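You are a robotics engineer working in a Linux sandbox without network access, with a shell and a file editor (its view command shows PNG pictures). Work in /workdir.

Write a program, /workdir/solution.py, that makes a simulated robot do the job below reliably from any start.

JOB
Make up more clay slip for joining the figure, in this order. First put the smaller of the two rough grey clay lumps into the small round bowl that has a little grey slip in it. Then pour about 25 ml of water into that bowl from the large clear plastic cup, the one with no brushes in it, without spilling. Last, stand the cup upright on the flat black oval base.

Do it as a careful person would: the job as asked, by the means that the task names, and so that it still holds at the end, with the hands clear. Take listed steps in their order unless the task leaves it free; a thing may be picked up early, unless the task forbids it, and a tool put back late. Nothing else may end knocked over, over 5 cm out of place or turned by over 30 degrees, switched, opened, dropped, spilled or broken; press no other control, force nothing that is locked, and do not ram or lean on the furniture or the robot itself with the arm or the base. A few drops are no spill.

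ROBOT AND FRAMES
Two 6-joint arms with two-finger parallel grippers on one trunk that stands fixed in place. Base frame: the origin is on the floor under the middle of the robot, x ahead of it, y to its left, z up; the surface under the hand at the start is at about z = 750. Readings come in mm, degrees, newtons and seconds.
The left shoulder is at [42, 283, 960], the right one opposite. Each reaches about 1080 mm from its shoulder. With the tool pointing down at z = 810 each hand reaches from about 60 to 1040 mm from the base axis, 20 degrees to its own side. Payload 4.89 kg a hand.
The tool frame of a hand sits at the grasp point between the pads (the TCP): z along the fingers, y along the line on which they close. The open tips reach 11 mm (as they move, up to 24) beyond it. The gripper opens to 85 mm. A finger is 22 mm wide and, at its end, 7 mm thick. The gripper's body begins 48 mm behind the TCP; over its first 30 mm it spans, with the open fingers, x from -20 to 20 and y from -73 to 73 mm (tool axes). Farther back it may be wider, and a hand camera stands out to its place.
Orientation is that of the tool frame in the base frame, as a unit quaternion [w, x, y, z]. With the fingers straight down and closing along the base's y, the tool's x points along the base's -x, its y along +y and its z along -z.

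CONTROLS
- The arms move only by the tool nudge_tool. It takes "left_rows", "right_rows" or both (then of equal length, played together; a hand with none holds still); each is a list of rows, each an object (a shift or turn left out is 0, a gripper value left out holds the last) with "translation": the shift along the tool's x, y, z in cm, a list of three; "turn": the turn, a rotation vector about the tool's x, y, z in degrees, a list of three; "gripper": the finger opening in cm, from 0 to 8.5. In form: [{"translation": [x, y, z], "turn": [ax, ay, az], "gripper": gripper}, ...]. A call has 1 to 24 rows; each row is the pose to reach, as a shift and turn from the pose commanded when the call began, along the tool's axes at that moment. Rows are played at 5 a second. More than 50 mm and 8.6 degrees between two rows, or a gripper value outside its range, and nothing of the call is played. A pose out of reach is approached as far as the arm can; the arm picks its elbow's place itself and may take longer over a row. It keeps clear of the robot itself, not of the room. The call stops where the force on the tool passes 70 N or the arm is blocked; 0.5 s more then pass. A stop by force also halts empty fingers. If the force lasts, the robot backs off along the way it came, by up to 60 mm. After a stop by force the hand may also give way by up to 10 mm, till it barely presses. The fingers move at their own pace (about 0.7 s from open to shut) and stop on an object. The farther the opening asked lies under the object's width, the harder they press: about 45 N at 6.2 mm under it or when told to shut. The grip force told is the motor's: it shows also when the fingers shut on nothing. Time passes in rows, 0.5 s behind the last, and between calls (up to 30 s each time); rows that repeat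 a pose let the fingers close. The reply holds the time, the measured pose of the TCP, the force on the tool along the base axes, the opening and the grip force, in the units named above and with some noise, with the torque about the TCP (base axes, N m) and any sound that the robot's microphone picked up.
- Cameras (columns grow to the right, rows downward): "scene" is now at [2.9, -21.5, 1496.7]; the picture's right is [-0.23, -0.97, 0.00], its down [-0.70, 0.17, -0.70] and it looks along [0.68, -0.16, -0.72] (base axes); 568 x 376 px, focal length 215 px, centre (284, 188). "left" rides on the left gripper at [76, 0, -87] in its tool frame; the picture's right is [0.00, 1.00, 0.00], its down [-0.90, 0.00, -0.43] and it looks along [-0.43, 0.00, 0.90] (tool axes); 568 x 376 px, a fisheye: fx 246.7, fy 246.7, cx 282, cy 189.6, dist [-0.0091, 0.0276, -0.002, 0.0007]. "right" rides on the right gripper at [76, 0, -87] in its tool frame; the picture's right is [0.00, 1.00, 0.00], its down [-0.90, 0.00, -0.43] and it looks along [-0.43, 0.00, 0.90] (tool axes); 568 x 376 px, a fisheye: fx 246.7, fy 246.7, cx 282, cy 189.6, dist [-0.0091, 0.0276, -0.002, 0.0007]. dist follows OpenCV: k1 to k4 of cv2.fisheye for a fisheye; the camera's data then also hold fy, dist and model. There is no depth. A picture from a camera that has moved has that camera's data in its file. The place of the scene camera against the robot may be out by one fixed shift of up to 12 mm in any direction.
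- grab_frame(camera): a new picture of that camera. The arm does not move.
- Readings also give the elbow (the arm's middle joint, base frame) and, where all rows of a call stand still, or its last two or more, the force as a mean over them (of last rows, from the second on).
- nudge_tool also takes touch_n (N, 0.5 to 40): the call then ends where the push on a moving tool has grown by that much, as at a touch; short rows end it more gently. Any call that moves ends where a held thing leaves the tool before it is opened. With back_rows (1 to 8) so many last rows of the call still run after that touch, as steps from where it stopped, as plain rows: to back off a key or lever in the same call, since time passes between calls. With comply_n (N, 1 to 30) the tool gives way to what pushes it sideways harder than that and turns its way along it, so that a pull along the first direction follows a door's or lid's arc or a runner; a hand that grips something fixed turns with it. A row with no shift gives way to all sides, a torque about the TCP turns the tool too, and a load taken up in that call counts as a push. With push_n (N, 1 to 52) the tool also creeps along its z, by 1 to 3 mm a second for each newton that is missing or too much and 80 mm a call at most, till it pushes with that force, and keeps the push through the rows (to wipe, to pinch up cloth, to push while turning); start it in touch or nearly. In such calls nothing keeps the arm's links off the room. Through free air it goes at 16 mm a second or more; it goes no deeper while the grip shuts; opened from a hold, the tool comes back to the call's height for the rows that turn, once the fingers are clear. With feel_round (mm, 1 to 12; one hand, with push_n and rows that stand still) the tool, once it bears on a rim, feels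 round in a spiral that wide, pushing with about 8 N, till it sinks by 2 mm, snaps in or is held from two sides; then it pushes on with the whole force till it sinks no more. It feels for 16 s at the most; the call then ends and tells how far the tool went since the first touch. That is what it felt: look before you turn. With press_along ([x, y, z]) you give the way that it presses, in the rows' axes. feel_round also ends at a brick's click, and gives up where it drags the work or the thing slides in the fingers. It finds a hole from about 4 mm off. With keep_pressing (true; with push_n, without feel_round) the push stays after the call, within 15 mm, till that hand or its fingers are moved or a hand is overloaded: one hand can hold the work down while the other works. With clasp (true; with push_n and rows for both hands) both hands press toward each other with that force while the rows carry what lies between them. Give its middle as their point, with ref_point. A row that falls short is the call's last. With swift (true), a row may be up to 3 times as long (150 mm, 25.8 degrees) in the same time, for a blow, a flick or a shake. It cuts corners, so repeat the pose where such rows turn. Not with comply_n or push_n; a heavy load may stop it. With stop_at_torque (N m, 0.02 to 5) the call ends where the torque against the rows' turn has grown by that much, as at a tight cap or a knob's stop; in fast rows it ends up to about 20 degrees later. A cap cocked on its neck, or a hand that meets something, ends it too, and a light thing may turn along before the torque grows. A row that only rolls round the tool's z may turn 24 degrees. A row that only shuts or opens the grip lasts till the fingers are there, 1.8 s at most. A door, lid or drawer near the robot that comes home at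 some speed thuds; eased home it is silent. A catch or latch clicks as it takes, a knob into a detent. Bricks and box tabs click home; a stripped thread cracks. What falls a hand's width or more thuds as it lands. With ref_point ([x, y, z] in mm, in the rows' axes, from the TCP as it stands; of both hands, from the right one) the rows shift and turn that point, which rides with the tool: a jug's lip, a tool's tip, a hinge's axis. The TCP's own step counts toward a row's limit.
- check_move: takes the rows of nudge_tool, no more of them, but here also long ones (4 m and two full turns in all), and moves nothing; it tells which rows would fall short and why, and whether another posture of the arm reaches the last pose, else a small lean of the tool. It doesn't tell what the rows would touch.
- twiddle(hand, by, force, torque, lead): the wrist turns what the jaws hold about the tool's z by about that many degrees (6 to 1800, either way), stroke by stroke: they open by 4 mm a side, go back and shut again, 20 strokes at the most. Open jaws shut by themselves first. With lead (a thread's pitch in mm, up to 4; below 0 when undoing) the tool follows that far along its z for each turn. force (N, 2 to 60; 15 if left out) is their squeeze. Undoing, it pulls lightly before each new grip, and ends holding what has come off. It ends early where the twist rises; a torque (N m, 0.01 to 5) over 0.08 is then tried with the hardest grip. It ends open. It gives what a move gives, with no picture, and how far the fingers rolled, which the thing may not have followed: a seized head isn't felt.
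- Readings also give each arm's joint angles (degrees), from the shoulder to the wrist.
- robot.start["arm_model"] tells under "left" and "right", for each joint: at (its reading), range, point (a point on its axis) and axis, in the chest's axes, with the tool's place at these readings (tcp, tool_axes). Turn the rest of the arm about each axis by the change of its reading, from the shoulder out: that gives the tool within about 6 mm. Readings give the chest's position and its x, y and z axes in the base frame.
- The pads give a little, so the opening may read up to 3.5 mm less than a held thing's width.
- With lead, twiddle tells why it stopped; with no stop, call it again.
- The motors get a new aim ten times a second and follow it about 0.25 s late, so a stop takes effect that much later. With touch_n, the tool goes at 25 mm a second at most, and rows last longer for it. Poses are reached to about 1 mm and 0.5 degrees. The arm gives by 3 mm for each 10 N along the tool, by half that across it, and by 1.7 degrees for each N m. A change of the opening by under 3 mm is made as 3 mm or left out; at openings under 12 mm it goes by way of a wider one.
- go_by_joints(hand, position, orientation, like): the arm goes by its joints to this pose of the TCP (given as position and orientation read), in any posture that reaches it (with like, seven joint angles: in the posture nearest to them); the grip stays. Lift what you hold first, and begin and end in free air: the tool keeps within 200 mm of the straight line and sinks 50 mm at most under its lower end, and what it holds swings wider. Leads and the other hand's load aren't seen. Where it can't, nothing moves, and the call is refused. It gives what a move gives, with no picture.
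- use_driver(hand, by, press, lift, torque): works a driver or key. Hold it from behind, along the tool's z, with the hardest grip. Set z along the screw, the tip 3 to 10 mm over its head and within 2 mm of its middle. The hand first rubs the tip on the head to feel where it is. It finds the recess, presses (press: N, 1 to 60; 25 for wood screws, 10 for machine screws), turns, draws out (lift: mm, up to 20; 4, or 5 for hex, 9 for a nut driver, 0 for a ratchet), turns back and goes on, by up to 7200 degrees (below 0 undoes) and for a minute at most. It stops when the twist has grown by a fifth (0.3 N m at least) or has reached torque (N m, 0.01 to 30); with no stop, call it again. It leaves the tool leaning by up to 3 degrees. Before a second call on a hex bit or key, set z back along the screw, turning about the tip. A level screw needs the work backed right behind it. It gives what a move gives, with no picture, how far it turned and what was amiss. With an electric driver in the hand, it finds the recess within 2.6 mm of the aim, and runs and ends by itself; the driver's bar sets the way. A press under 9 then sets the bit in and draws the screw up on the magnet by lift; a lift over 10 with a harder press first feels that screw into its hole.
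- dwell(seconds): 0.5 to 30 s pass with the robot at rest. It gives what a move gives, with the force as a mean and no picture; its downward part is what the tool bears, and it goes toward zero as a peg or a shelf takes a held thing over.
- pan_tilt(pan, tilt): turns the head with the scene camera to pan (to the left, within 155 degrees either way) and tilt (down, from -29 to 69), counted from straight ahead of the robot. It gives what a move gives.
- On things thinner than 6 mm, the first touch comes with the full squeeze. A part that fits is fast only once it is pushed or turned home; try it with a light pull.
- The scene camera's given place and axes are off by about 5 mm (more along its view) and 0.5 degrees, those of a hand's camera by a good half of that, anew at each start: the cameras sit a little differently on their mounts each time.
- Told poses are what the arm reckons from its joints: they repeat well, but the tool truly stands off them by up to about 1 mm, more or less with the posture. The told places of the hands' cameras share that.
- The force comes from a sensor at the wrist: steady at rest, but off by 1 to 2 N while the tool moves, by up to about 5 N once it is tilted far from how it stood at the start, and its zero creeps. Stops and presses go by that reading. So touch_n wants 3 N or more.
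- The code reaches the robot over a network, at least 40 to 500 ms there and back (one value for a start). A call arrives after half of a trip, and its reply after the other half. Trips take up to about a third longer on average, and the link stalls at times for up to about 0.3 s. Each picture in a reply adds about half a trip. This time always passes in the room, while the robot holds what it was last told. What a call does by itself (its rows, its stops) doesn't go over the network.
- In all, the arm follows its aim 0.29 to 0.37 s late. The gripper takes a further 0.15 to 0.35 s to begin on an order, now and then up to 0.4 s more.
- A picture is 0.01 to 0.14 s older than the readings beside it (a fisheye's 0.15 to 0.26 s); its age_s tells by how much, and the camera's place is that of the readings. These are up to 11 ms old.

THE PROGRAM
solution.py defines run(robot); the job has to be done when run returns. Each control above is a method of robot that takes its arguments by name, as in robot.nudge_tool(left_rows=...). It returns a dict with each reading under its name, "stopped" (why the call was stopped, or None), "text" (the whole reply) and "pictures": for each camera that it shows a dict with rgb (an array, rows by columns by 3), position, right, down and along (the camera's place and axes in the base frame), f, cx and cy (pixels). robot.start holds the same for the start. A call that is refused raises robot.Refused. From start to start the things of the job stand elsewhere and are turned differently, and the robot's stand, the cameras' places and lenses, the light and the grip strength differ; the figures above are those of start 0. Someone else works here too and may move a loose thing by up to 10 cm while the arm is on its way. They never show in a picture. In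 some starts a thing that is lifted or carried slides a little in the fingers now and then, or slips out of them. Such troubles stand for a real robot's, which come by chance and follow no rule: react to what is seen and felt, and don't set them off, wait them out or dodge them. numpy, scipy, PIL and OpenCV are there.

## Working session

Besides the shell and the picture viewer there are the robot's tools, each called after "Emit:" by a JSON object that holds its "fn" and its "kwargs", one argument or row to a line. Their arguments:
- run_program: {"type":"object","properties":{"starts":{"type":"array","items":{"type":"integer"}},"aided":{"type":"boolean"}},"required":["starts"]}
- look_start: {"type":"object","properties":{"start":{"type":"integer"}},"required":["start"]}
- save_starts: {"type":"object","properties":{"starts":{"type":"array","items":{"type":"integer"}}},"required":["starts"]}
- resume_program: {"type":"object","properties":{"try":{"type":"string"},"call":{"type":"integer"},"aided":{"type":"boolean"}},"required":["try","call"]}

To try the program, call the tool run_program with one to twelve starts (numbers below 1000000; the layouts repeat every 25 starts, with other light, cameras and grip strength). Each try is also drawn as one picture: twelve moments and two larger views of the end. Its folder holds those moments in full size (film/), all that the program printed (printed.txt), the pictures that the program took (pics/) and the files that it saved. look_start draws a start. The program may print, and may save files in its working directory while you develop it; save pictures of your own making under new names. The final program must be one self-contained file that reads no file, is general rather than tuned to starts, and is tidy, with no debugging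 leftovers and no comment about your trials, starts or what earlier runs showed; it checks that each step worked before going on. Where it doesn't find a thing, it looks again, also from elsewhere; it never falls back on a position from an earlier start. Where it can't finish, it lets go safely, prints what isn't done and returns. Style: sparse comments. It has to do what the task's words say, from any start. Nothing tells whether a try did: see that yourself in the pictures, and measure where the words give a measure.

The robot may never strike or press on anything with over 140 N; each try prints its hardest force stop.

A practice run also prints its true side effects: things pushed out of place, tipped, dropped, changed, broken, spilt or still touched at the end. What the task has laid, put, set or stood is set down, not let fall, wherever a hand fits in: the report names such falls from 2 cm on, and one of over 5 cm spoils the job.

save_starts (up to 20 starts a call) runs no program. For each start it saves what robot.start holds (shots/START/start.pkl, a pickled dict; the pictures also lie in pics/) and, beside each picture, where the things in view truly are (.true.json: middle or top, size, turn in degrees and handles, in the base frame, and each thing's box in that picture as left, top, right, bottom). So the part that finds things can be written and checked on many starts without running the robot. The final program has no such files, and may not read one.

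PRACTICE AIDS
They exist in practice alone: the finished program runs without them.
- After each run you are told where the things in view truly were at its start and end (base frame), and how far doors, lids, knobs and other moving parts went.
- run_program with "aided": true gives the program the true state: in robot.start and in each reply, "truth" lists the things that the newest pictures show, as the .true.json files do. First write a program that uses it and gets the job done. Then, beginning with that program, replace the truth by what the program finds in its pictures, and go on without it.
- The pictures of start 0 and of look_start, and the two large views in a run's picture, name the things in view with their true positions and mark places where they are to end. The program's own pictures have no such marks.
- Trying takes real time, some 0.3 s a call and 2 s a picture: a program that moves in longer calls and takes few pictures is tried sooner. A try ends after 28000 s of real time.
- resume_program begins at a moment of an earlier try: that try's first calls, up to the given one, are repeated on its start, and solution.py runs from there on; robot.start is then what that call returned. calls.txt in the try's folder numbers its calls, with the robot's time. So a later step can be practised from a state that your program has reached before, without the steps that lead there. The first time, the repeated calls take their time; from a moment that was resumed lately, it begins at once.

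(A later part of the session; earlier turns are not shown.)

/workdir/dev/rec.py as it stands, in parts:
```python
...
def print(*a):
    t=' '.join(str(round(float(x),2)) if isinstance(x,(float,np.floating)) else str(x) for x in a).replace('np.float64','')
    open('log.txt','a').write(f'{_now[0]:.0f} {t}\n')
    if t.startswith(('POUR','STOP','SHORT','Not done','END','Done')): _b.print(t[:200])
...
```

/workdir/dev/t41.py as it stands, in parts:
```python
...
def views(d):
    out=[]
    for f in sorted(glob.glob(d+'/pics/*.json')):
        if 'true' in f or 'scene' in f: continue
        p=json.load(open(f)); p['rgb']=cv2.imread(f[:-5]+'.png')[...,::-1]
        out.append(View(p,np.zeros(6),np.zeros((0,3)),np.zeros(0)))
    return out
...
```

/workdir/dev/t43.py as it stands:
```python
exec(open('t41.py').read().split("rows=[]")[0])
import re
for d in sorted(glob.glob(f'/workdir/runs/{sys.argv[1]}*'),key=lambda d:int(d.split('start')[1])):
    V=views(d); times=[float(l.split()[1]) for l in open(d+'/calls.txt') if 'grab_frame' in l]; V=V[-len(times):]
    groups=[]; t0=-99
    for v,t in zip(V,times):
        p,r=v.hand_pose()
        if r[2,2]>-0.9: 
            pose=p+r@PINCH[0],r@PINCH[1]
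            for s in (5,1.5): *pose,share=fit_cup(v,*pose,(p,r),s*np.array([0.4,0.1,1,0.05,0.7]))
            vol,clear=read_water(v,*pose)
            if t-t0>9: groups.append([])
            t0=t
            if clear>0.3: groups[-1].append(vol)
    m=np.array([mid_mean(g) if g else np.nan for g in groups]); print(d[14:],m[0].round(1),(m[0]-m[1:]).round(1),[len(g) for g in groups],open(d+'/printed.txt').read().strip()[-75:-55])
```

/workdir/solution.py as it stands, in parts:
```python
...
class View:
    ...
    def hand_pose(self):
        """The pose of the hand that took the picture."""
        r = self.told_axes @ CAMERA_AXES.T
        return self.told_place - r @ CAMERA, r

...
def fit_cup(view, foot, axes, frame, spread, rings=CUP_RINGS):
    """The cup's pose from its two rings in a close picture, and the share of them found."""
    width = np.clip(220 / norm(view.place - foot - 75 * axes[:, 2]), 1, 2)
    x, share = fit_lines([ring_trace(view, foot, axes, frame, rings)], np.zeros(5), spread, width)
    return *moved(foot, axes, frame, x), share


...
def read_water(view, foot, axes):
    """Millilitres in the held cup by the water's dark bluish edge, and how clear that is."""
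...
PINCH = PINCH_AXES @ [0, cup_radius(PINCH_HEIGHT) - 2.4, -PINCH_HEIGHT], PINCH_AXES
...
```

Emit:
{"fn": "run_program", "kwargs": {
  "starts": [2111,2214,2317,2418,2519,2621,2722,2824,2902,3006]
}}

```text
start 2111: the program ran to its end; ended at 297 s after 146 calls; force stops 0; side effects: none; picture: runs/052_start2111/film.png
truly, at the start (base frame, mm): small clay lump middle [498.0, -891.0, 820.0]; slip bowl middle [615.0, -719.0, 770.0], turned -135.0 degrees; clear water cup middle [447.0, -1151.0, 804.0], turned 173.0 degrees; black oval base middle [65.0, -886.0, 754.0], turned 148.0 degrees
truly, at the end (base frame, mm): small clay lump middle [614.0, -717.0, 764.0]; slip bowl middle [615.0, -719.0, 770.0], turned -135.0 degrees; clear water cup middle [64.0, -885.0, 813.0], turned -126.0 degrees; black oval base middle [65.0, -886.0, 754.0], turned 148.0 degrees; spray button middle [349.0, -1043.0, 876.0], slid to -0.0 (shut 0.0, open 6.0); clay rabbit charm middle [227.0, -1186.0, 809.0], turned -163.0 degrees; small spray bottle middle [349.0, -1043.0, 807.0], turned -135.0 degrees; paint-stained tissue middle [290.0, -1108.0, 751.0], its own corners [[213.0, -1043.0, 750.0], [190.0, -1116.0, 751.0], [367.0, -1172.0, 751.0], [390.0, -1100.0, 751.0]], 100% lying open; clay cat charm middle [238.0, -1233.0, 809.0], turned -130.0 degrees; grey tissue middle [289.0, -1127.0, 750.0], its own corners [[191.0, -1071.0, 750.0], [181.0, -1159.0, 750.0], [388.0, -1183.0, 750.0], [398.0, -1096.0, 750.0]], 100% lying open; paint-stained foam tray middle [148.0, -1297.0, 821.0], turned -139.0 degrees; white drying plate middle [203.0, -1273.0, 802.0], turned -135.0 degrees; grey plastic dish middle [203.0, -1273.0, 780.0], turned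 -135.0 degrees; blue plastic dish middle [203.0, -1273.0, 772.0], turned -135.0 degrees
truly, parts that move: turntable plate turns from 0 (shut) to 360 (open) degrees: -0 at the start, -0 to 0.1 on the way, 0 at the end; spray button slides from 0 (shut) to 6 (open) mm: -0 at the start, -0 to -0 on the way, -0 at the end
Done: the lump and 23 ml of water are in the bowl, the cup is on the base.

start 2214: the program ran to its end; ended at 341 s after 155 calls; force stops 0; side effects: none; picture: runs/052_start2214/film.png
truly, at the start (base frame, mm): small clay lump middle [682.0, 22.0, 820.0]; slip bowl middle [643.0, 226.0, 770.0], turned -90.0 degrees; clear water cup middle [584.0, -214.0, 804.0], turned 17.0 degrees; black oval base middle [455.0, -37.0, 754.0], turned -137.0 degrees; spray button middle [685.0, -191.0, 876.0], slid to -0.0 (shut 0.0, open 6.0); small spray bottle middle [685.0, -191.0, 807.0], turned -90.0 degrees; clay-crusted tub middle [650.0, 376.0, 812.0], turned -50.0 degrees; clay rabbit charm middle [699.0, -378.0, 809.0], turned -118.0 degrees; white pen middle [520.0, -183.0, 754.0], turned 108.0 degrees; paint-stained tissue middle [688.0, -278.0, 751.0], its own corners [[588.0, -287.0, 750.0], [623.0, -355.0, 751.0], [788.0, -270.0, 751.0], [754.0, -202.0, 751.0]], 100% lying open; small split ring middle [663.0, -408.0, 799.0], turned -90.0 degrees; grey tissue middle [702.0, -293.0, 750.0], its own corners [[593.0, -323.0, 750.0], [647.0, -392.0, 750.0], [811.0, -263.0, 750.0], [756.0, -194.0, 750.0]], 100% lying open; lid middle [771.0, 503.0, 831.0], turned -90.0 degrees; pink smoothing stick middle [669.0, -105.0, 752.0], turned -149.0 degrees; lid middle [826.0, 427.0, 835.0], turned -50.0 degrees; clay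 cat charm middle [740.0, -404.0, 809.0], turned -85.0 degrees
truly, at the end (base frame, mm): small clay lump middle [644.0, 226.0, 764.0]; slip bowl middle [643.0, 226.0, 770.0], turned -90.0 degrees; clear water cup middle [455.0, -37.0, 813.0], turned 122.0 degrees; black oval base middle [455.0, -37.0, 754.0], turned -137.0 degrees; spray button middle [685.0, -191.0, 876.0], slid to -0.0 (shut 0.0, open 6.0); white pen middle [520.0, -183.0, 754.0], turned 108.0 degrees; turntable plate middle [736.0, 65.0, 804.0], turned to 0.1 degrees (shut 0.0, open 360.0); pink smoothing stick middle [669.0, -105.0, 752.0], turned -149.0 degrees; small spray bottle middle [685.0, -191.0, 807.0], turned -90.0 degrees; big clay lump middle [752.0, 107.0, 821.0]; blue hook tool middle [741.0, -106.0, 754.0], turned -127.0 degrees; pink-tipped stick middle [716.0, 213.0, 754.0], turned -31.0 degrees; toothpick middle [622.0, 269.0, 751.0], turned -29.0 degrees; paint-stained tissue middle [688.0, -278.0, 751.0], its own corners [[588.0, -287.0, 750.0], [623.0, -355.0, 751.0], [788.0, -270.0, 751.0], [754.0, -202.0, 751.0]], 100% lying open; grey wooden stick middle [725.0, 222.0, 754.0], turned -26.0 degrees; cream plastic smoother middle [622.0, 290.0, 751.0], turned -6.0 degrees
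truly, parts that move: spray button slides from 0 (shut) to 6 (open) mm: -0 at the start, -0 to -0 on the way, -0 at the end; turntable plate turns from 0 (shut) to 360 (open) degrees: -0 at the start, -0 to 0.2 on the way, 0.1 at the end
Done: the lump and 24 ml of water are in the bowl, the cup is on the base.

start 2317: the program ran to its end; ended at 281 s after 145 calls; force stops 0; side effects: none; picture: runs/052_start2317/film.png
truly, at the start (base frame, mm): small clay lump middle [632.0, 22.0, 820.0]; slip bowl middle [593.0, 226.0, 770.0], turned -90.0 degrees; clear water cup middle [780.0, -198.0, 804.0], turned -142.0 degrees; black oval base middle [479.0, -289.0, 754.0], turned -94.0 degrees; spray button middle [635.0, -191.0, 876.0], slid to -0.0 (shut 0.0, open 6.0); small spray bottle middle [635.0, -191.0, 807.0], turned -90.0 degrees; clay-crusted tub middle [600.0, 376.0, 812.0], turned -50.0 degrees; clay rabbit charm middle [649.0, -378.0, 809.0], turned -118.0 degrees; paint-stained tissue middle [638.0, -278.0, 751.0], its own corners [[538.0, -287.0, 750.0], [573.0, -355.0, 751.0], [738.0, -270.0, 751.0], [704.0, -202.0, 751.0]], 100% lying open; pink smoothing stick middle [619.0, -105.0, 752.0], turned -149.0 degrees; small split ring middle [613.0, -408.0, 799.0], turned -90.0 degrees; grey tissue middle [652.0, -293.0, 750.0], its own corners [[543.0, -323.0, 750.0], [597.0, -392.0, 750.0], [761.0, -263.0, 750.0], [706.0, -194.0, 750.0]], 100% lying open; clay cat charm middle [690.0, -404.0, 809.0], turned -85.0 degrees; lid middle [776.0, 427.0, 835.0], turned -50.0 degrees; lid middle [658.0, 364.0, 764.0], turned -16.0 degrees; blue paint tube middle [648.0, 272.0, 761.0], turned -36.0 degrees
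truly, at the end (base frame, mm): small clay lump middle [592.0, 227.0, 764.0]; slip bowl middle [593.0, 226.0, 770.0], turned -90.0 degrees; clear water cup middle [479.0, -289.0, 813.0], turned -78.0 degrees; black oval base middle [479.0, -289.0, 754.0], turned -94.0 degrees; clay rabbit charm middle [649.0, -378.0, 809.0], turned -118.0 degrees; small split ring middle [613.0, -408.0, 799.0], turned -90.0 degrees; small spray bottle middle [635.0, -191.0, 807.0], turned -90.0 degrees; clay cat charm middle [690.0, -404.0, 809.0], turned -85.0 degrees; paint-stained tissue middle [638.0, -278.0, 751.0], its own corners [[538.0, -287.0, 750.0], [573.0, -355.0, 751.0], [738.0, -270.0, 751.0], [704.0, -202.0, 751.0]], 100% lying open; grey tissue middle [652.0, -293.0, 750.0], its own corners [[543.0, -323.0, 750.0], [597.0, -392.0, 750.0], [761.0, -263.0, 750.0], [706.0, -194.0, 750.0]], 100% lying open; clay bear charm middle [742.0, -405.0, 808.0], turned -77.0 degrees; white drying plate middle [694.0, -457.0, 802.0], turned -90.0 degrees; paint-stained foam tray middle [672.0, -512.0, 821.0], turned -94.0 degrees; grey plastic dish middle [694.0, -457.0, 780.0], turned -90.0 degrees; blue plastic dish middle [694.0, -457.0, 772.0], turned -90.0 degrees; pink smoothing stick middle [619.0, -105.0, 752.0], turned -149.0 degrees
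truly, parts that move: spray button slides from 0 (shut) to 6 (open) mm: -0 at the start, -0 to -0 on the way, -0 at the end; turntable plate turns from 0 (shut) to 360 (open) degrees: -0 at the start, -0 to 0.2 on the way, 0 at the end
Done: the lump and 23 ml of water are in the bowl, the cup is on the base.

start 2418: the program ran to its end; ended at 359 s after 157 calls; force stops 0; side effects: none; picture: runs/052_start2418/film.png
truly, at the start (base frame, mm): small clay lump middle [682.0, 22.0, 820.0]; slip bowl middle [643.0, 226.0, 770.0], turned -90.0 degrees; clear water cup middle [830.0, -198.0, 804.0], turned -142.0 degrees; black oval base middle [532.0, -123.0, 754.0], turned -143.0 degrees; spray button middle [685.0, -191.0, 876.0], slid to -0.0 (shut 0.0, open 6.0); small spray bottle middle [685.0, -191.0, 807.0], turned -90.0 degrees; clay rabbit charm middle [699.0, -378.0, 809.0], turned -118.0 degrees; small split ring middle [663.0, -408.0, 799.0], turned -90.0 degrees; clay-crusted tub middle [650.0, 376.0, 812.0], turned -50.0 degrees; paint-stained tissue middle [688.0, -278.0, 751.0], its own corners [[588.0, -287.0, 750.0], [623.0, -355.0, 751.0], [788.0, -270.0, 751.0], [754.0, -202.0, 751.0]], 100% lying open; pink smoothing stick middle [669.0, -105.0, 752.0], turned -149.0 degrees; grey tissue middle [702.0, -293.0, 750.0], its own corners [[593.0, -323.0, 750.0], [647.0, -392.0, 750.0], [811.0, -263.0, 750.0], [756.0, -194.0, 750.0]], 100% lying open; cream plastic smoother middle [622.0, 290.0, 751.0], turned -6.0 degrees; clay cat charm middle [740.0, -404.0, 809.0], turned -85.0 degrees; big clay lump middle [752.0, 107.0, 821.0]; blue paint tube middle [698.0, 272.0, 761.0], turned -36.0 degrees
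truly, at the end (base frame, mm): small clay lump middle [644.0, 227.0, 765.0]; slip bowl middle [643.0, 226.0, 770.0], turned -90.0 degrees; clear water cup middle [533.0, -124.0, 813.0], turned -45.0 degrees; black oval base middle [532.0, -123.0, 754.0], turned -143.0 degrees; spray button middle [685.0, -191.0, 876.0], slid to -0.0 (shut 0.0, open 6.0); small spray bottle middle [685.0, -191.0, 807.0], turned -90.0 degrees; pink smoothing stick middle [669.0, -105.0, 752.0], turned -149.0 degrees; blue hook tool middle [741.0, -106.0, 754.0], turned -127.0 degrees; turntable plate middle [736.0, 65.0, 804.0], turned to -0.4 degrees (shut 0.0, open 360.0); paint-stained tissue middle [688.0, -278.0, 751.0], its own corners [[588.0, -287.0, 750.0], [623.0, -355.0, 751.0], [788.0, -270.0, 751.0], [754.0, -202.0, 751.0]], 100% lying open; big clay lump middle [753.0, 107.0, 821.0]; grey tissue middle [702.0, -293.0, 750.0], its own corners [[593.0, -323.0, 750.0], [647.0, -392.0, 750.0], [811.0, -263.0, 750.0], [756.0, -194.0, 750.0]], 100% lying open; clay rabbit charm middle [699.0, -378.0, 809.0], turned -118.0 degrees; lid middle [905.0, -172.0, 822.0], turned -162.0 degrees; small split ring middle [663.0, -408.0, 799.0], turned -90.0 degrees; clay cat charm middle [740.0, -404.0, 809.0], turned -85.0 degrees
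truly, parts that move: spray button slides from 0 (shut) to 6 (open) mm: -0 at the start, -0 to -0 on the way, -0 at the end; turntable plate turns from 0 (shut) to 360 (open) degrees: -0 at the start, -0.4 to 0.1 on the way, -0.4 at the end
Done: the lump and 23 ml of water are in the bowl, the cup is on the base.

start 2519: the program ran to its end; ended at 236 s after 121 calls; force stops 0; side effects: none; picture: runs/052_start2519/film.png
truly, at the start (base frame, mm): small clay lump middle [632.0, 72.0, 820.0]; slip bowl middle [593.0, 276.0, 770.0], turned -90.0 degrees; clear water cup middle [780.0, -148.0, 804.0], turned -142.0 degrees; black oval base middle [402.0, -63.0, 754.0], turned -141.0 degrees; spray button middle [635.0, -141.0, 876.0], slid to -0.0 (shut 0.0, open 6.0); clay-crusted tub middle [600.0, 426.0, 812.0], turned -50.0 degrees; lid middle [776.0, 477.0, 835.0], turned -50.0 degrees; blue paint tube middle [648.0, 322.0, 761.0], turned -36.0 degrees; big clay lump middle [702.0, 157.0, 821.0]; lid middle [658.0, 414.0, 764.0], turned -16.0 degrees; lid middle [745.0, 354.0, 764.0], turned -150.0 degrees; blue ball tool middle [646.0, 379.0, 756.0], turned 176.0 degrees; pink paint pot middle [755.0, 337.0, 764.0], turned -150.0 degrees; grey wooden stick middle [675.0, 272.0, 754.0], turned -26.0 degrees; yellow paint pot middle [662.0, 436.0, 764.0], turned -16.0 degrees; pink-tipped stick middle [666.0, 263.0, 754.0], turned -31.0 degrees
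truly, at the end (base frame, mm): small clay lump middle [590.0, 275.0, 764.0]; slip bowl middle [594.0, 277.0, 770.0], turned -91.0 degrees; clear water cup middle [401.0, -64.0, 813.0], turned -38.0 degrees; black oval base middle [402.0, -63.0, 754.0], turned -141.0 degrees; spray button middle [635.0, -141.0, 876.0], slid to -0.0 (shut 0.0, open 6.0); small spray bottle middle [635.0, -141.0, 807.0], turned -90.0 degrees; pink smoothing stick middle [619.0, -55.0, 752.0], turned -149.0 degrees; turntable plate middle [686.0, 115.0, 804.0], turned to 0.1 degrees (shut 0.0, open 360.0); blue hook tool middle [691.0, -56.0, 754.0], turned -127.0 degrees; big clay lump middle [702.0, 157.0, 821.0]; paint-stained tissue middle [638.0, -228.0, 751.0], its own corners [[538.0, -237.0, 750.0], [573.0, -305.0, 751.0], [738.0, -220.0, 751.0], [704.0, -152.0, 751.0]], 100% lying open; grey tissue middle [652.0, -243.0, 750.0], its own corners [[543.0, -273.0, 750.0], [597.0, -342.0, 750.0], [761.0, -213.0, 750.0], [706.0, -144.0, 750.0]], 100% lying open; clay rabbit charm middle [649.0, -328.0, 809.0], turned -118.0 degrees; small split ring middle [613.0, -358.0, 799.0], turned -90.0 degrees; clay cat charm middle [690.0, -354.0, 809.0], turned -85.0 degrees; lid middle [855.0, -122.0, 822.0], turned -162.0 degrees
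truly, parts that move: spray button slides from 0 (shut) to 6 (open) mm: -0 at the start, -0 to -0 on the way, -0 at the end; turntable plate turns from 0 (shut) to 360 (open) degrees: -0 at the start, -0 to 0.4 on the way, 0.1 at the end
Done: the lump and 24 ml of water are in the bowl, the cup is on the base.

start 2621: the program ran to its end; ended at 265 s after 123 calls; force stops 0; side effects: none; picture: runs/052_start2621/film.png
truly, at the start (base frame, mm): small clay lump middle [682.0, 72.0, 820.0]; slip bowl middle [643.0, 276.0, 770.0], turned -90.0 degrees; clear water cup middle [830.0, -148.0, 804.0], turned -142.0 degrees; black oval base middle [499.0, 73.0, 754.0], turned -95.0 degrees; spray button middle [685.0, -141.0, 876.0], slid to -0.0 (shut 0.0, open 6.0); small spray bottle middle [685.0, -141.0, 807.0], turned -90.0 degrees; pink smoothing stick middle [669.0, -55.0, 752.0], turned -149.0 degrees; clay-crusted tub middle [650.0, 426.0, 812.0], turned -50.0 degrees; blue hook tool middle [741.0, -56.0, 754.0], turned -127.0 degrees; paint-stained tissue middle [688.0, -228.0, 751.0], its own corners [[588.0, -237.0, 750.0], [623.0, -305.0, 751.0], [788.0, -220.0, 751.0], [754.0, -152.0, 751.0]], 100% lying open; turntable plate middle [736.0, 115.0, 804.0], turned to -0.0 degrees (shut 0.0, open 360.0); grey tissue middle [702.0, -243.0, 750.0], its own corners [[593.0, -273.0, 750.0], [647.0, -342.0, 750.0], [811.0, -213.0, 750.0], [756.0, -144.0, 750.0]], 100% lying open; clay rabbit charm middle [699.0, -328.0, 809.0], turned -118.0 degrees; big clay lump middle [752.0, 157.0, 821.0]; cream plastic smoother middle [622.0, 340.0, 751.0], turned -6.0 degrees; small split ring middle [663.0, -358.0, 799.0], turned -90.0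 degrees
truly, at the end (base frame, mm): small clay lump middle [641.0, 277.0, 764.0]; slip bowl middle [643.0, 277.0, 770.0], turned -90.0 degrees; clear water cup middle [499.0, 74.0, 813.0], turned -38.0 degrees; black oval base middle [499.0, 73.0, 754.0], turned -95.0 degrees; spray button middle [685.0, -141.0, 876.0], slid to -0.0 (shut 0.0, open 6.0); pink smoothing stick middle [669.0, -55.0, 752.0], turned -149.0 degrees; small spray bottle middle [685.0, -141.0, 807.0], turned -90.0 degrees; turntable plate middle [736.0, 115.0, 804.0], turned to -0.0 degrees (shut 0.0, open 360.0); big clay lump middle [752.0, 157.0, 821.0]; blue hook tool middle [741.0, -56.0, 754.0], turned -127.0 degrees; paint-stained tissue middle [688.0, -228.0, 751.0], its own corners [[588.0, -237.0, 750.0], [623.0, -305.0, 751.0], [788.0, -220.0, 751.0], [754.0, -152.0, 751.0]], 100% lying open; grey tissue middle [702.0, -243.0, 750.0], its own corners [[593.0, -273.0, 750.0], [647.0, -342.0, 750.0], [811.0, -213.0, 750.0], [756.0, -144.0, 750.0]], 100% lying open; clay rabbit charm middle [699.0, -328.0, 809.0], turned -118.0 degrees; cream plastic smoother middle [622.0, 340.0, 751.0], turned -6.0 degrees; blue paint tube middle [698.0, 322.0, 761.0], turned -36.0 degrees; lid middle [905.0, -122.0, 822.0], turned -162.0 degrees
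truly, parts that move: spray button slides from 0 (shut) to 6 (open) mm: -0 at the start, -0 to -0 on the way, -0 at the end; turntable plate turns from 0 (shut) to 360 (open) degrees: -0 at the start, -0 to 0.1 on the way, -0 at the end
Done: the lump and 25 ml of water are in the bowl, the cup is on the base.

start 2722: the program ran to its end; ended at 282 s after 131 calls; force stops 0; side effects: none; picture: runs/052_start2722/film.png
truly, at the start (base frame, mm): small clay lump middle [682.0, 22.0, 820.0]; slip bowl middle [643.0, 226.0, 770.0], turned -90.0 degrees; clear water cup middle [830.0, -198.0, 804.0], turned -142.0 degrees; black oval base middle [422.0, -274.0, 754.0], turned -168.0 degrees; spray button middle [685.0, -191.0, 876.0], slid to -0.0 (shut 0.0, open 6.0); clay rabbit charm middle [699.0, -378.0, 809.0], turned -118.0 degrees; small spray bottle middle [685.0, -191.0, 807.0], turned -90.0 degrees; small split ring middle [663.0, -408.0, 799.0], turned -90.0 degrees; clay cat charm middle [740.0, -404.0, 809.0], turned -85.0 degrees; paint-stained tissue middle [688.0, -278.0, 751.0], its own corners [[588.0, -287.0, 750.0], [623.0, -355.0, 751.0], [788.0, -270.0, 751.0], [754.0, -202.0, 751.0]], 100% lying open; clay bear charm middle [792.0, -405.0, 808.0], turned -77.0 degrees; grey tissue middle [702.0, -293.0, 750.0], its own corners [[593.0, -323.0, 750.0], [647.0, -392.0, 750.0], [811.0, -263.0, 750.0], [756.0, -194.0, 750.0]], 100% lying open; white drying plate middle [744.0, -457.0, 802.0], turned -90.0 degrees; paint-stained foam tray middle [722.0, -512.0, 821.0], turned -94.0 degrees; grey plastic dish middle [744.0, -457.0, 780.0], turned -90.0 degrees; blue plastic dish middle [744.0, -457.0, 772.0], turned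 -90.0 degrees
truly, at the end (base frame, mm): small clay lump middle [643.0, 227.0, 764.0]; slip bowl middle [643.0, 226.0, 770.0], turned -90.0 degrees; clear water cup middle [421.0, -275.0, 813.0], turned -71.0 degrees; black oval base middle [422.0, -274.0, 754.0], turned -168.0 degrees; spray button middle [685.0, -191.0, 876.0], slid to -0.0 (shut 0.0, open 6.0); small split ring middle [663.0, -408.0, 799.0], turned -90.0 degrees; small spray bottle middle [685.0, -191.0, 807.0], turned -90.0 degrees; clay rabbit charm middle [699.0, -378.0, 809.0], turned -118.0 degrees; paint-stained tissue middle [688.0, -278.0, 751.0], its own corners [[588.0, -287.0, 750.0], [623.0, -355.0, 751.0], [788.0, -270.0, 751.0], [754.0, -202.0, 751.0]], 100% lying open; grey tissue middle [702.0, -293.0, 750.0], its own corners [[593.0, -323.0, 750.0], [647.0, -392.0, 750.0], [811.0, -263.0, 750.0], [756.0, -194.0, 750.0]], 100% lying open; clay cat charm middle [740.0, -404.0, 809.0], turned -85.0 degrees; pink smoothing stick middle [669.0, -105.0, 752.0], turned -149.0 degrees; white drying plate middle [744.0, -457.0, 802.0], turned -90.0 degrees; paint-stained foam tray middle [722.0, -512.0, 821.0], turned -94.0 degrees; clay bear charm middle [792.0, -405.0, 808.0], turned -77.0 degrees; grey plastic dish middle [744.0, -457.0, 780.0], turned -90.0 degrees
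truly, parts that move: spray button slides from 0 (shut) to 6 (open) mm: -0 at the start, -0 to -0 on the way, -0 at the end; turntable plate turns from 0 (shut) to 360 (open) degrees: -0 at the start, -0.2 to 0.6 on the way, -0.2 at the end
Done: the lump and 25 ml of water are in the bowl, the cup is on the base.

start 2824: the program ran to its end; ended at 253 s after 134 calls; force stops 0; side effects: none; picture: runs/052_start2824/film.png
truly, at the start (base frame, mm): small clay lump middle [632.0, 22.0, 820.0]; slip bowl middle [593.0, 226.0, 770.0], turned -90.0 degrees; clear water cup middle [780.0, -198.0, 804.0], turned -142.0 degrees; black oval base middle [374.0, 103.0, 754.0], turned 102.0 degrees; spray button middle [635.0, -191.0, 876.0], slid to -0.0 (shut 0.0, open 6.0); small spray bottle middle [635.0, -191.0, 807.0], turned -90.0 degrees; clay rabbit charm middle [649.0, -378.0, 809.0], turned -118.0 degrees; clay cat charm middle [690.0, -404.0, 809.0], turned -85.0 degrees; paint-stained tissue middle [638.0, -278.0, 751.0], its own corners [[538.0, -287.0, 750.0], [573.0, -355.0, 751.0], [738.0, -270.0, 751.0], [704.0, -202.0, 751.0]], 100% lying open; grey tissue middle [652.0, -293.0, 750.0], its own corners [[543.0, -323.0, 750.0], [597.0, -392.0, 750.0], [761.0, -263.0, 750.0], [706.0, -194.0, 750.0]], 100% lying open; small split ring middle [613.0, -408.0, 799.0], turned -90.0 degrees; clay bear charm middle [742.0, -405.0, 808.0], turned -77.0 degrees; lid middle [855.0, -172.0, 822.0], turned -162.0 degrees; pink smoothing stick middle [619.0, -105.0, 752.0], turned -149.0 degrees; blue hook tool middle [691.0, -106.0, 754.0], turned -127.0 degrees; clay-crusted tub middle [600.0, 376.0, 812.0], turned -50.0 degrees
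truly, at the end (base frame, mm): small clay lump middle [593.0, 227.0, 764.0]; slip bowl middle [593.0, 226.0, 770.0], turned -90.0 degrees; clear water cup middle [373.0, 103.0, 813.0], turned -27.0 degrees; black oval base middle [374.0, 103.0, 754.0], turned 102.0 degrees; spray button middle [635.0, -191.0, 876.0], slid to -0.0 (shut 0.0, open 6.0); turntable plate middle [686.0, 65.0, 804.0], turned to 0.1 degrees (shut 0.0, open 360.0); big clay lump middle [702.0, 107.0, 821.0]; pink smoothing stick middle [619.0, -105.0, 752.0], turned -149.0 degrees; small spray bottle middle [635.0, -191.0, 807.0], turned -90.0 degrees; cream plastic smoother middle [572.0, 290.0, 751.0], turned -6.0 degrees; blue hook tool middle [691.0, -106.0, 754.0], turned -127.0 degrees; clay rabbit charm middle [649.0, -378.0, 809.0], turned -118.0 degrees; grey wooden stick middle [675.0, 222.0, 754.0], turned -26.0 degrees; blue paint tube middle [648.0, 272.0, 761.0], turned -36.0 degrees; clay-crusted tub middle [600.0, 376.0, 812.0], turned -50.0 degrees
truly, parts that move: spray button slides from 0 (shut) to 6 (open) mm: -0 at the start, -0 to -0 on the way, -0 at the end; turntable plate turns from 0 (shut) to 360 (open) degrees: -0 at the start, -0 to 0.2 on the way, 0.1 at the end
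Done: the lump and 25 ml of water are in the bowl, the cup is on the base.

start 2902: the program ran to its end; ended at 292 s after 140 calls; force stops 0; side effects: none; picture: runs/052_start2902/film.png
truly, at the start (base frame, mm): small clay lump middle [632.0, 72.0, 820.0]; slip bowl middle [593.0, 276.0, 770.0], turned -90.0 degrees; clear water cup middle [780.0, -148.0, 804.0], turned -142.0 degrees; black oval base middle [344.0, -139.0, 754.0], turned 43.0 degrees; spray button middle [635.0, -141.0, 876.0], slid to -0.0 (shut 0.0, open 6.0); clay-crusted tub middle [600.0, 426.0, 812.0], turned -50.0 degrees; small spray bottle middle [635.0, -141.0, 807.0], turned -90.0 degrees; cream plastic smoother middle [572.0, 340.0, 751.0], turned -6.0 degrees; blue paint tube middle [648.0, 322.0, 761.0], turned -36.0 degrees; big clay lump middle [702.0, 157.0, 821.0]; blue ball tool middle [646.0, 379.0, 756.0], turned 176.0 degrees; pink-tipped stick middle [666.0, 263.0, 754.0], turned -31.0 degrees; lid middle [658.0, 414.0, 764.0], turned -16.0 degrees; grey wooden stick middle [675.0, 272.0, 754.0], turned -26.0 degrees; clay rabbit charm middle [649.0, -328.0, 809.0], turned -118.0 degrees; yellow paint pot middle [662.0, 436.0, 764.0], turned -16.0 degrees
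truly, at the end (base frame, mm): small clay lump middle [592.0, 275.0, 764.0]; slip bowl middle [593.0, 277.0, 770.0], turned -90.0 degrees; clear water cup middle [344.0, -140.0, 813.0], turned -46.0 degrees; black oval base middle [344.0, -139.0, 754.0], turned 43.0 degrees; spray button middle [635.0, -141.0, 876.0], slid to -0.0 (shut 0.0, open 6.0); small spray bottle middle [635.0, -141.0, 807.0], turned -90.0 degrees; pink smoothing stick middle [619.0, -55.0, 752.0], turned -149.0 degrees; paint-stained tissue middle [638.0, -228.0, 751.0], its own corners [[538.0, -237.0, 750.0], [573.0, -305.0, 751.0], [738.0, -220.0, 751.0], [704.0, -152.0, 751.0]], 100% lying open; grey tissue middle [652.0, -243.0, 750.0], its own corners [[543.0, -273.0, 750.0], [597.0, -342.0, 750.0], [761.0, -213.0, 750.0], [706.0, -144.0, 750.0]], 100% lying open; clay rabbit charm middle [649.0, -328.0, 809.0], turned -118.0 degrees; small split ring middle [613.0, -358.0, 799.0], turned -90.0 degrees; blue hook tool middle [691.0, -56.0, 754.0], turned -127.0 degrees; turntable plate middle [686.0, 115.0, 804.0], turned to 0.5 degrees (shut 0.0, open 360.0); clay cat charm middle [690.0, -354.0, 809.0], turned -85.0 degrees; big clay lump middle [702.0, 157.0, 821.0]; white plastic spoon middle [615.0, 850.0, 751.0], turned -90.0 degrees
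truly, parts that move: spray button slides from 0 (shut) to 6 (open) mm: -0 at the start, -0 to -0 on the way, -0 at the end; turntable plate turns from 0 (shut) to 360 (open) degrees: -0 at the start, -0 to 0.6 on the way, 0.5 at the end
Done: the lump and 24 ml of water are in the bowl, the cup is on the base.

start 3006: the program ran to its end; ended at 301 s after 132 calls; force stops 0; side effects: none; picture: runs/052_start3006/film.png
truly, at the start (base frame, mm): small clay lump middle [682.0, 72.0, 820.0]; slip bowl middle [643.0, 276.0, 770.0], turned -90.0 degrees; clear water cup middle [830.0, -148.0, 804.0], turned -142.0 degrees; black oval base middle [466.0, 159.0, 754.0], turned 144.0 degrees; spray button middle [685.0, -141.0, 876.0], slid to -0.0 (shut 0.0, open 6.0); clay-crusted tub middle [650.0, 426.0, 812.0], turned -50.0 degrees; small spray bottle middle [685.0, -141.0, 807.0], turned -90.0 degrees; cream plastic smoother middle [622.0, 340.0, 751.0], turned -6.0 degrees; lid middle [708.0, 414.0, 764.0], turned -16.0 degrees; blue paint tube middle [698.0, 322.0, 761.0], turned -36.0 degrees; blue ball tool middle [696.0, 379.0, 756.0], turned 176.0 degrees; yellow paint pot middle [712.0, 436.0, 764.0], turned -16.0 degrees; pink smoothing stick middle [669.0, -55.0, 752.0], turned -149.0 degrees; pink-tipped stick middle [716.0, 263.0, 754.0], turned -31.0 degrees; grey wooden stick middle [725.0, 272.0, 754.0], turned -26.0 degrees; paint-stained tissue middle [688.0, -228.0, 751.0], its own corners [[588.0, -237.0, 750.0], [623.0, -305.0, 751.0], [788.0, -220.0, 751.0], [754.0, -152.0, 751.0]], 100% lying open
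truly, at the end (base frame, mm): small clay lump middle [642.0, 275.0, 764.0]; slip bowl middle [643.0, 276.0, 770.0], turned -90.0 degrees; clear water cup middle [466.0, 160.0, 813.0], turned -16.0 degrees; black oval base middle [466.0, 159.0, 754.0], turned 144.0 degrees; turntable plate middle [736.0, 115.0, 804.0], turned to 0.0 degrees (shut 0.0, open 360.0); big clay lump middle [752.0, 157.0, 821.0]; spray button middle [685.0, -141.0, 876.0], slid to -0.0 (shut 0.0, open 6.0); pink smoothing stick middle [669.0, -55.0, 752.0], turned -149.0 degrees; small spray bottle middle [685.0, -141.0, 807.0], turned -90.0 degrees; cream plastic smoother middle [622.0, 340.0, 751.0], turned -6.0 degrees; grey wooden stick middle [725.0, 272.0, 754.0], turned -26.0 degrees; blue hook tool middle [741.0, -56.0, 754.0], turned -127.0 degrees; blue paint tube middle [698.0, 322.0, 761.0], turned -36.0 degrees; clay-crusted tub middle [650.0, 426.0, 812.0], turned -50.0 degrees; blue ball tool middle [696.0, 379.0, 756.0], turned 176.0 degrees
truly, parts that move: spray button slides from 0 (shut) to 6 (open) mm: -0 at the start, -0 to -0 on the way, -0 at the end; turntable plate turns from 0 (shut) to 360 (open) degrees: -0 at the start, -0 to 0.6 on the way, 0 at the end
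Done: the lump and 24 ml of water are in the bowl, the cup is on the base.
```

```bash
cd /workdir; cd dev; python3 t41.py 052 && python3 t43.py 052
```

```text
052_start2111 88.4 [15.6 22.6 23.6] [4, 6, 3, 4] Done: the lump and 
052_start2214 101.8 [10.9 16.7 20.6 21.4 23.3] [4, 3, 6, 3, 3, 3] Done: the lump and 
052_start2317 82.9 [ 4.8 10.6 16.  20. ] [1, 2, 3, 3, 3] Done: the lump and 
052_start2418 95.1 [ 9.6 12.5 16.1 21.7 22.8] [4, 3, 3, 6, 3, 3] Done: the lump and 
052_start2519 91.9 [18.4 25. ] [4, 3, 3] Done: the lump and 
052_start2621 85.7 [19.9 25.7] [4, 3, 3] Done: the lump and 
052_start2722 114.0 [14.1 20.6 25. ] [4, 3, 3, 3] Done: the lump and 
052_start2824 110.4 [12.  19.2 24. ] [4, 3, 3, 3] Done: the lump and 
052_start2902 103.7 [15.1 18.7 21.9 23.5] [4, 3, 3, 3, 3] Done: the lump and 
052_start3006 85.2 [11.  17.9 24.8] [4, 3, 3, 3] Done: the lump and 
```

View /workdir/view/a.png

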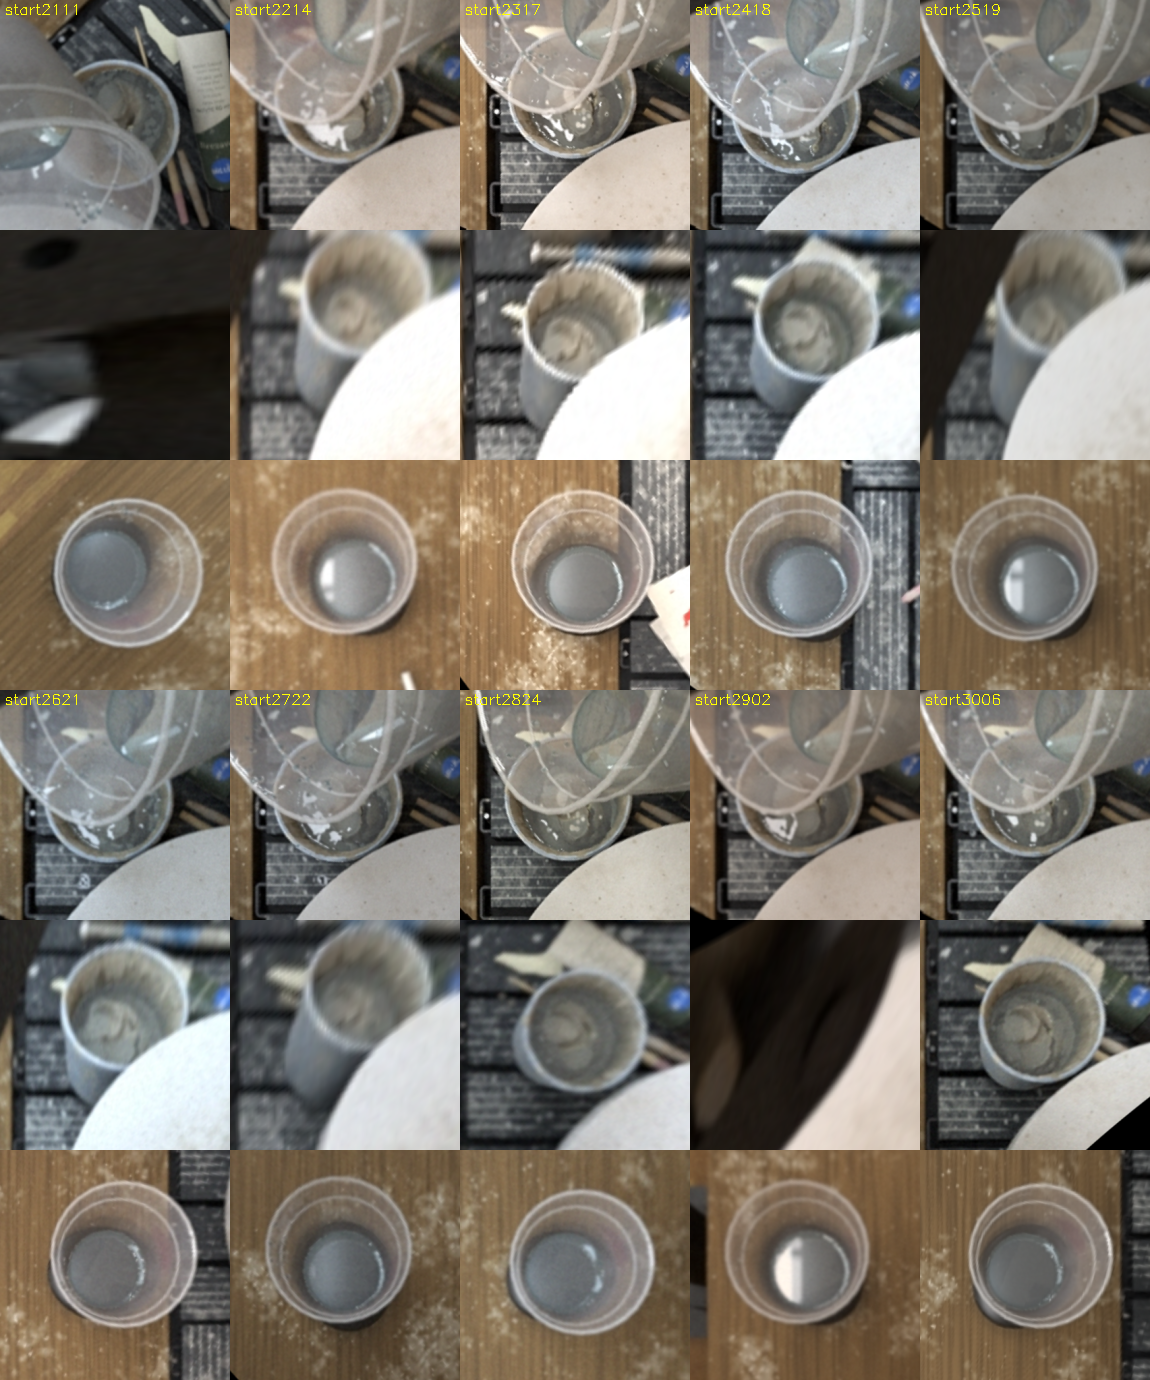

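```bash
cd /workdir/dev; cat > t50.py <<'EOF'
exec(open('t41.py').read().split("rows=[]")[0])
d='/workdir/runs/'+sys.argv[1]
V=views(d); times=[float(l.split()[1]) for l in open(d+'/calls.txt') if 'grab_frame' in l]; V=V[-len(times):]
for v,t in zip(V,times):
    p,r=v.hand_pose()
    if r[2,2]>-0.9:
        pose=p+r@PINCH[0],r@PINCH[1]
        for s in (5,1.5): *pose,share=fit_cup(v,*pose,(p,r),s*np.array([0.4,0.1,1,0.05,0.7]))
        h=(pose[0]-p)@r,r.T@pose[1]
        print(t,p[2].round(),round(share,2),(h[0]+95*h[1][:,2]).round(1),(h[1][:,2]*57.3).round(1)[:2],np.round(read_water(v,*pose),2))
EOF
python3 t50.py 052_start2317; cmp ../solution.py final_v3.py && echo same
```

```text
150.9 962.0 0.55 [-1.7 40.3  3.9] [7.8 7.6] [82.89  0.48]
154.5 912.0 0.54 [ 1.5 40.2  2.8] [7.7 8.2] [93.05  0.21]
157.1 908.0 0.5 [ 1.4 39.6  3. ] [8.4 7.7] [87.99  0.22]
159.8 903.0 0.52 [-0.1 41.   2.2] [3.5 8.3] [114.22   0.07]
178.6 912.0 0.55 [ 1.6 40.3  2.1] [5.6 8.1] [70.37  0.27]
181.1 909.0 0.62 [-6.  38.8  1.4] [1.5 7.7] [78.47  0.63]
183.9 904.0 0.61 [-6.1 39.2  2.3] [1.1 7.4] [77.67  0.67]
197.4 912.0 0.62 [-6.5 39.3  2.1] [1.8 7.4] [72.63  0.59]
200.2 909.0 0.6 [-6.  38.9  1.5] [1.6 7.8] [72.37  0.63]
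202.8 903.0 0.81 [-4.3 36.2 -1.7] [0.1 7.7] [71.9   0.66]
216.4 912.0 0.65 [-6.6 39.6  2.8] [1.8 7.3] [67.54  0.56]
219.2 909.0 0.82 [-4.2 36.2 -1.7] [0.2 8.1] [66.86  0.6 ]
221.8 903.0 0.82 [-4.4 36.3 -1.6] [0.3 7.6] [66.32  0.65]
235.3 912.0 0.52 [-1.9 40.5  4.1] [7.5 8.1] [59.09  0.44]
237.9 909.0 0.61 [-6.2 39.2  2.3] [1.4 7.5] [65.17  0.59]
240.7 904.0 0.82 [-4.3 36.3 -1.4] [-0.3  7.6] [64.43  0.64]
same
```

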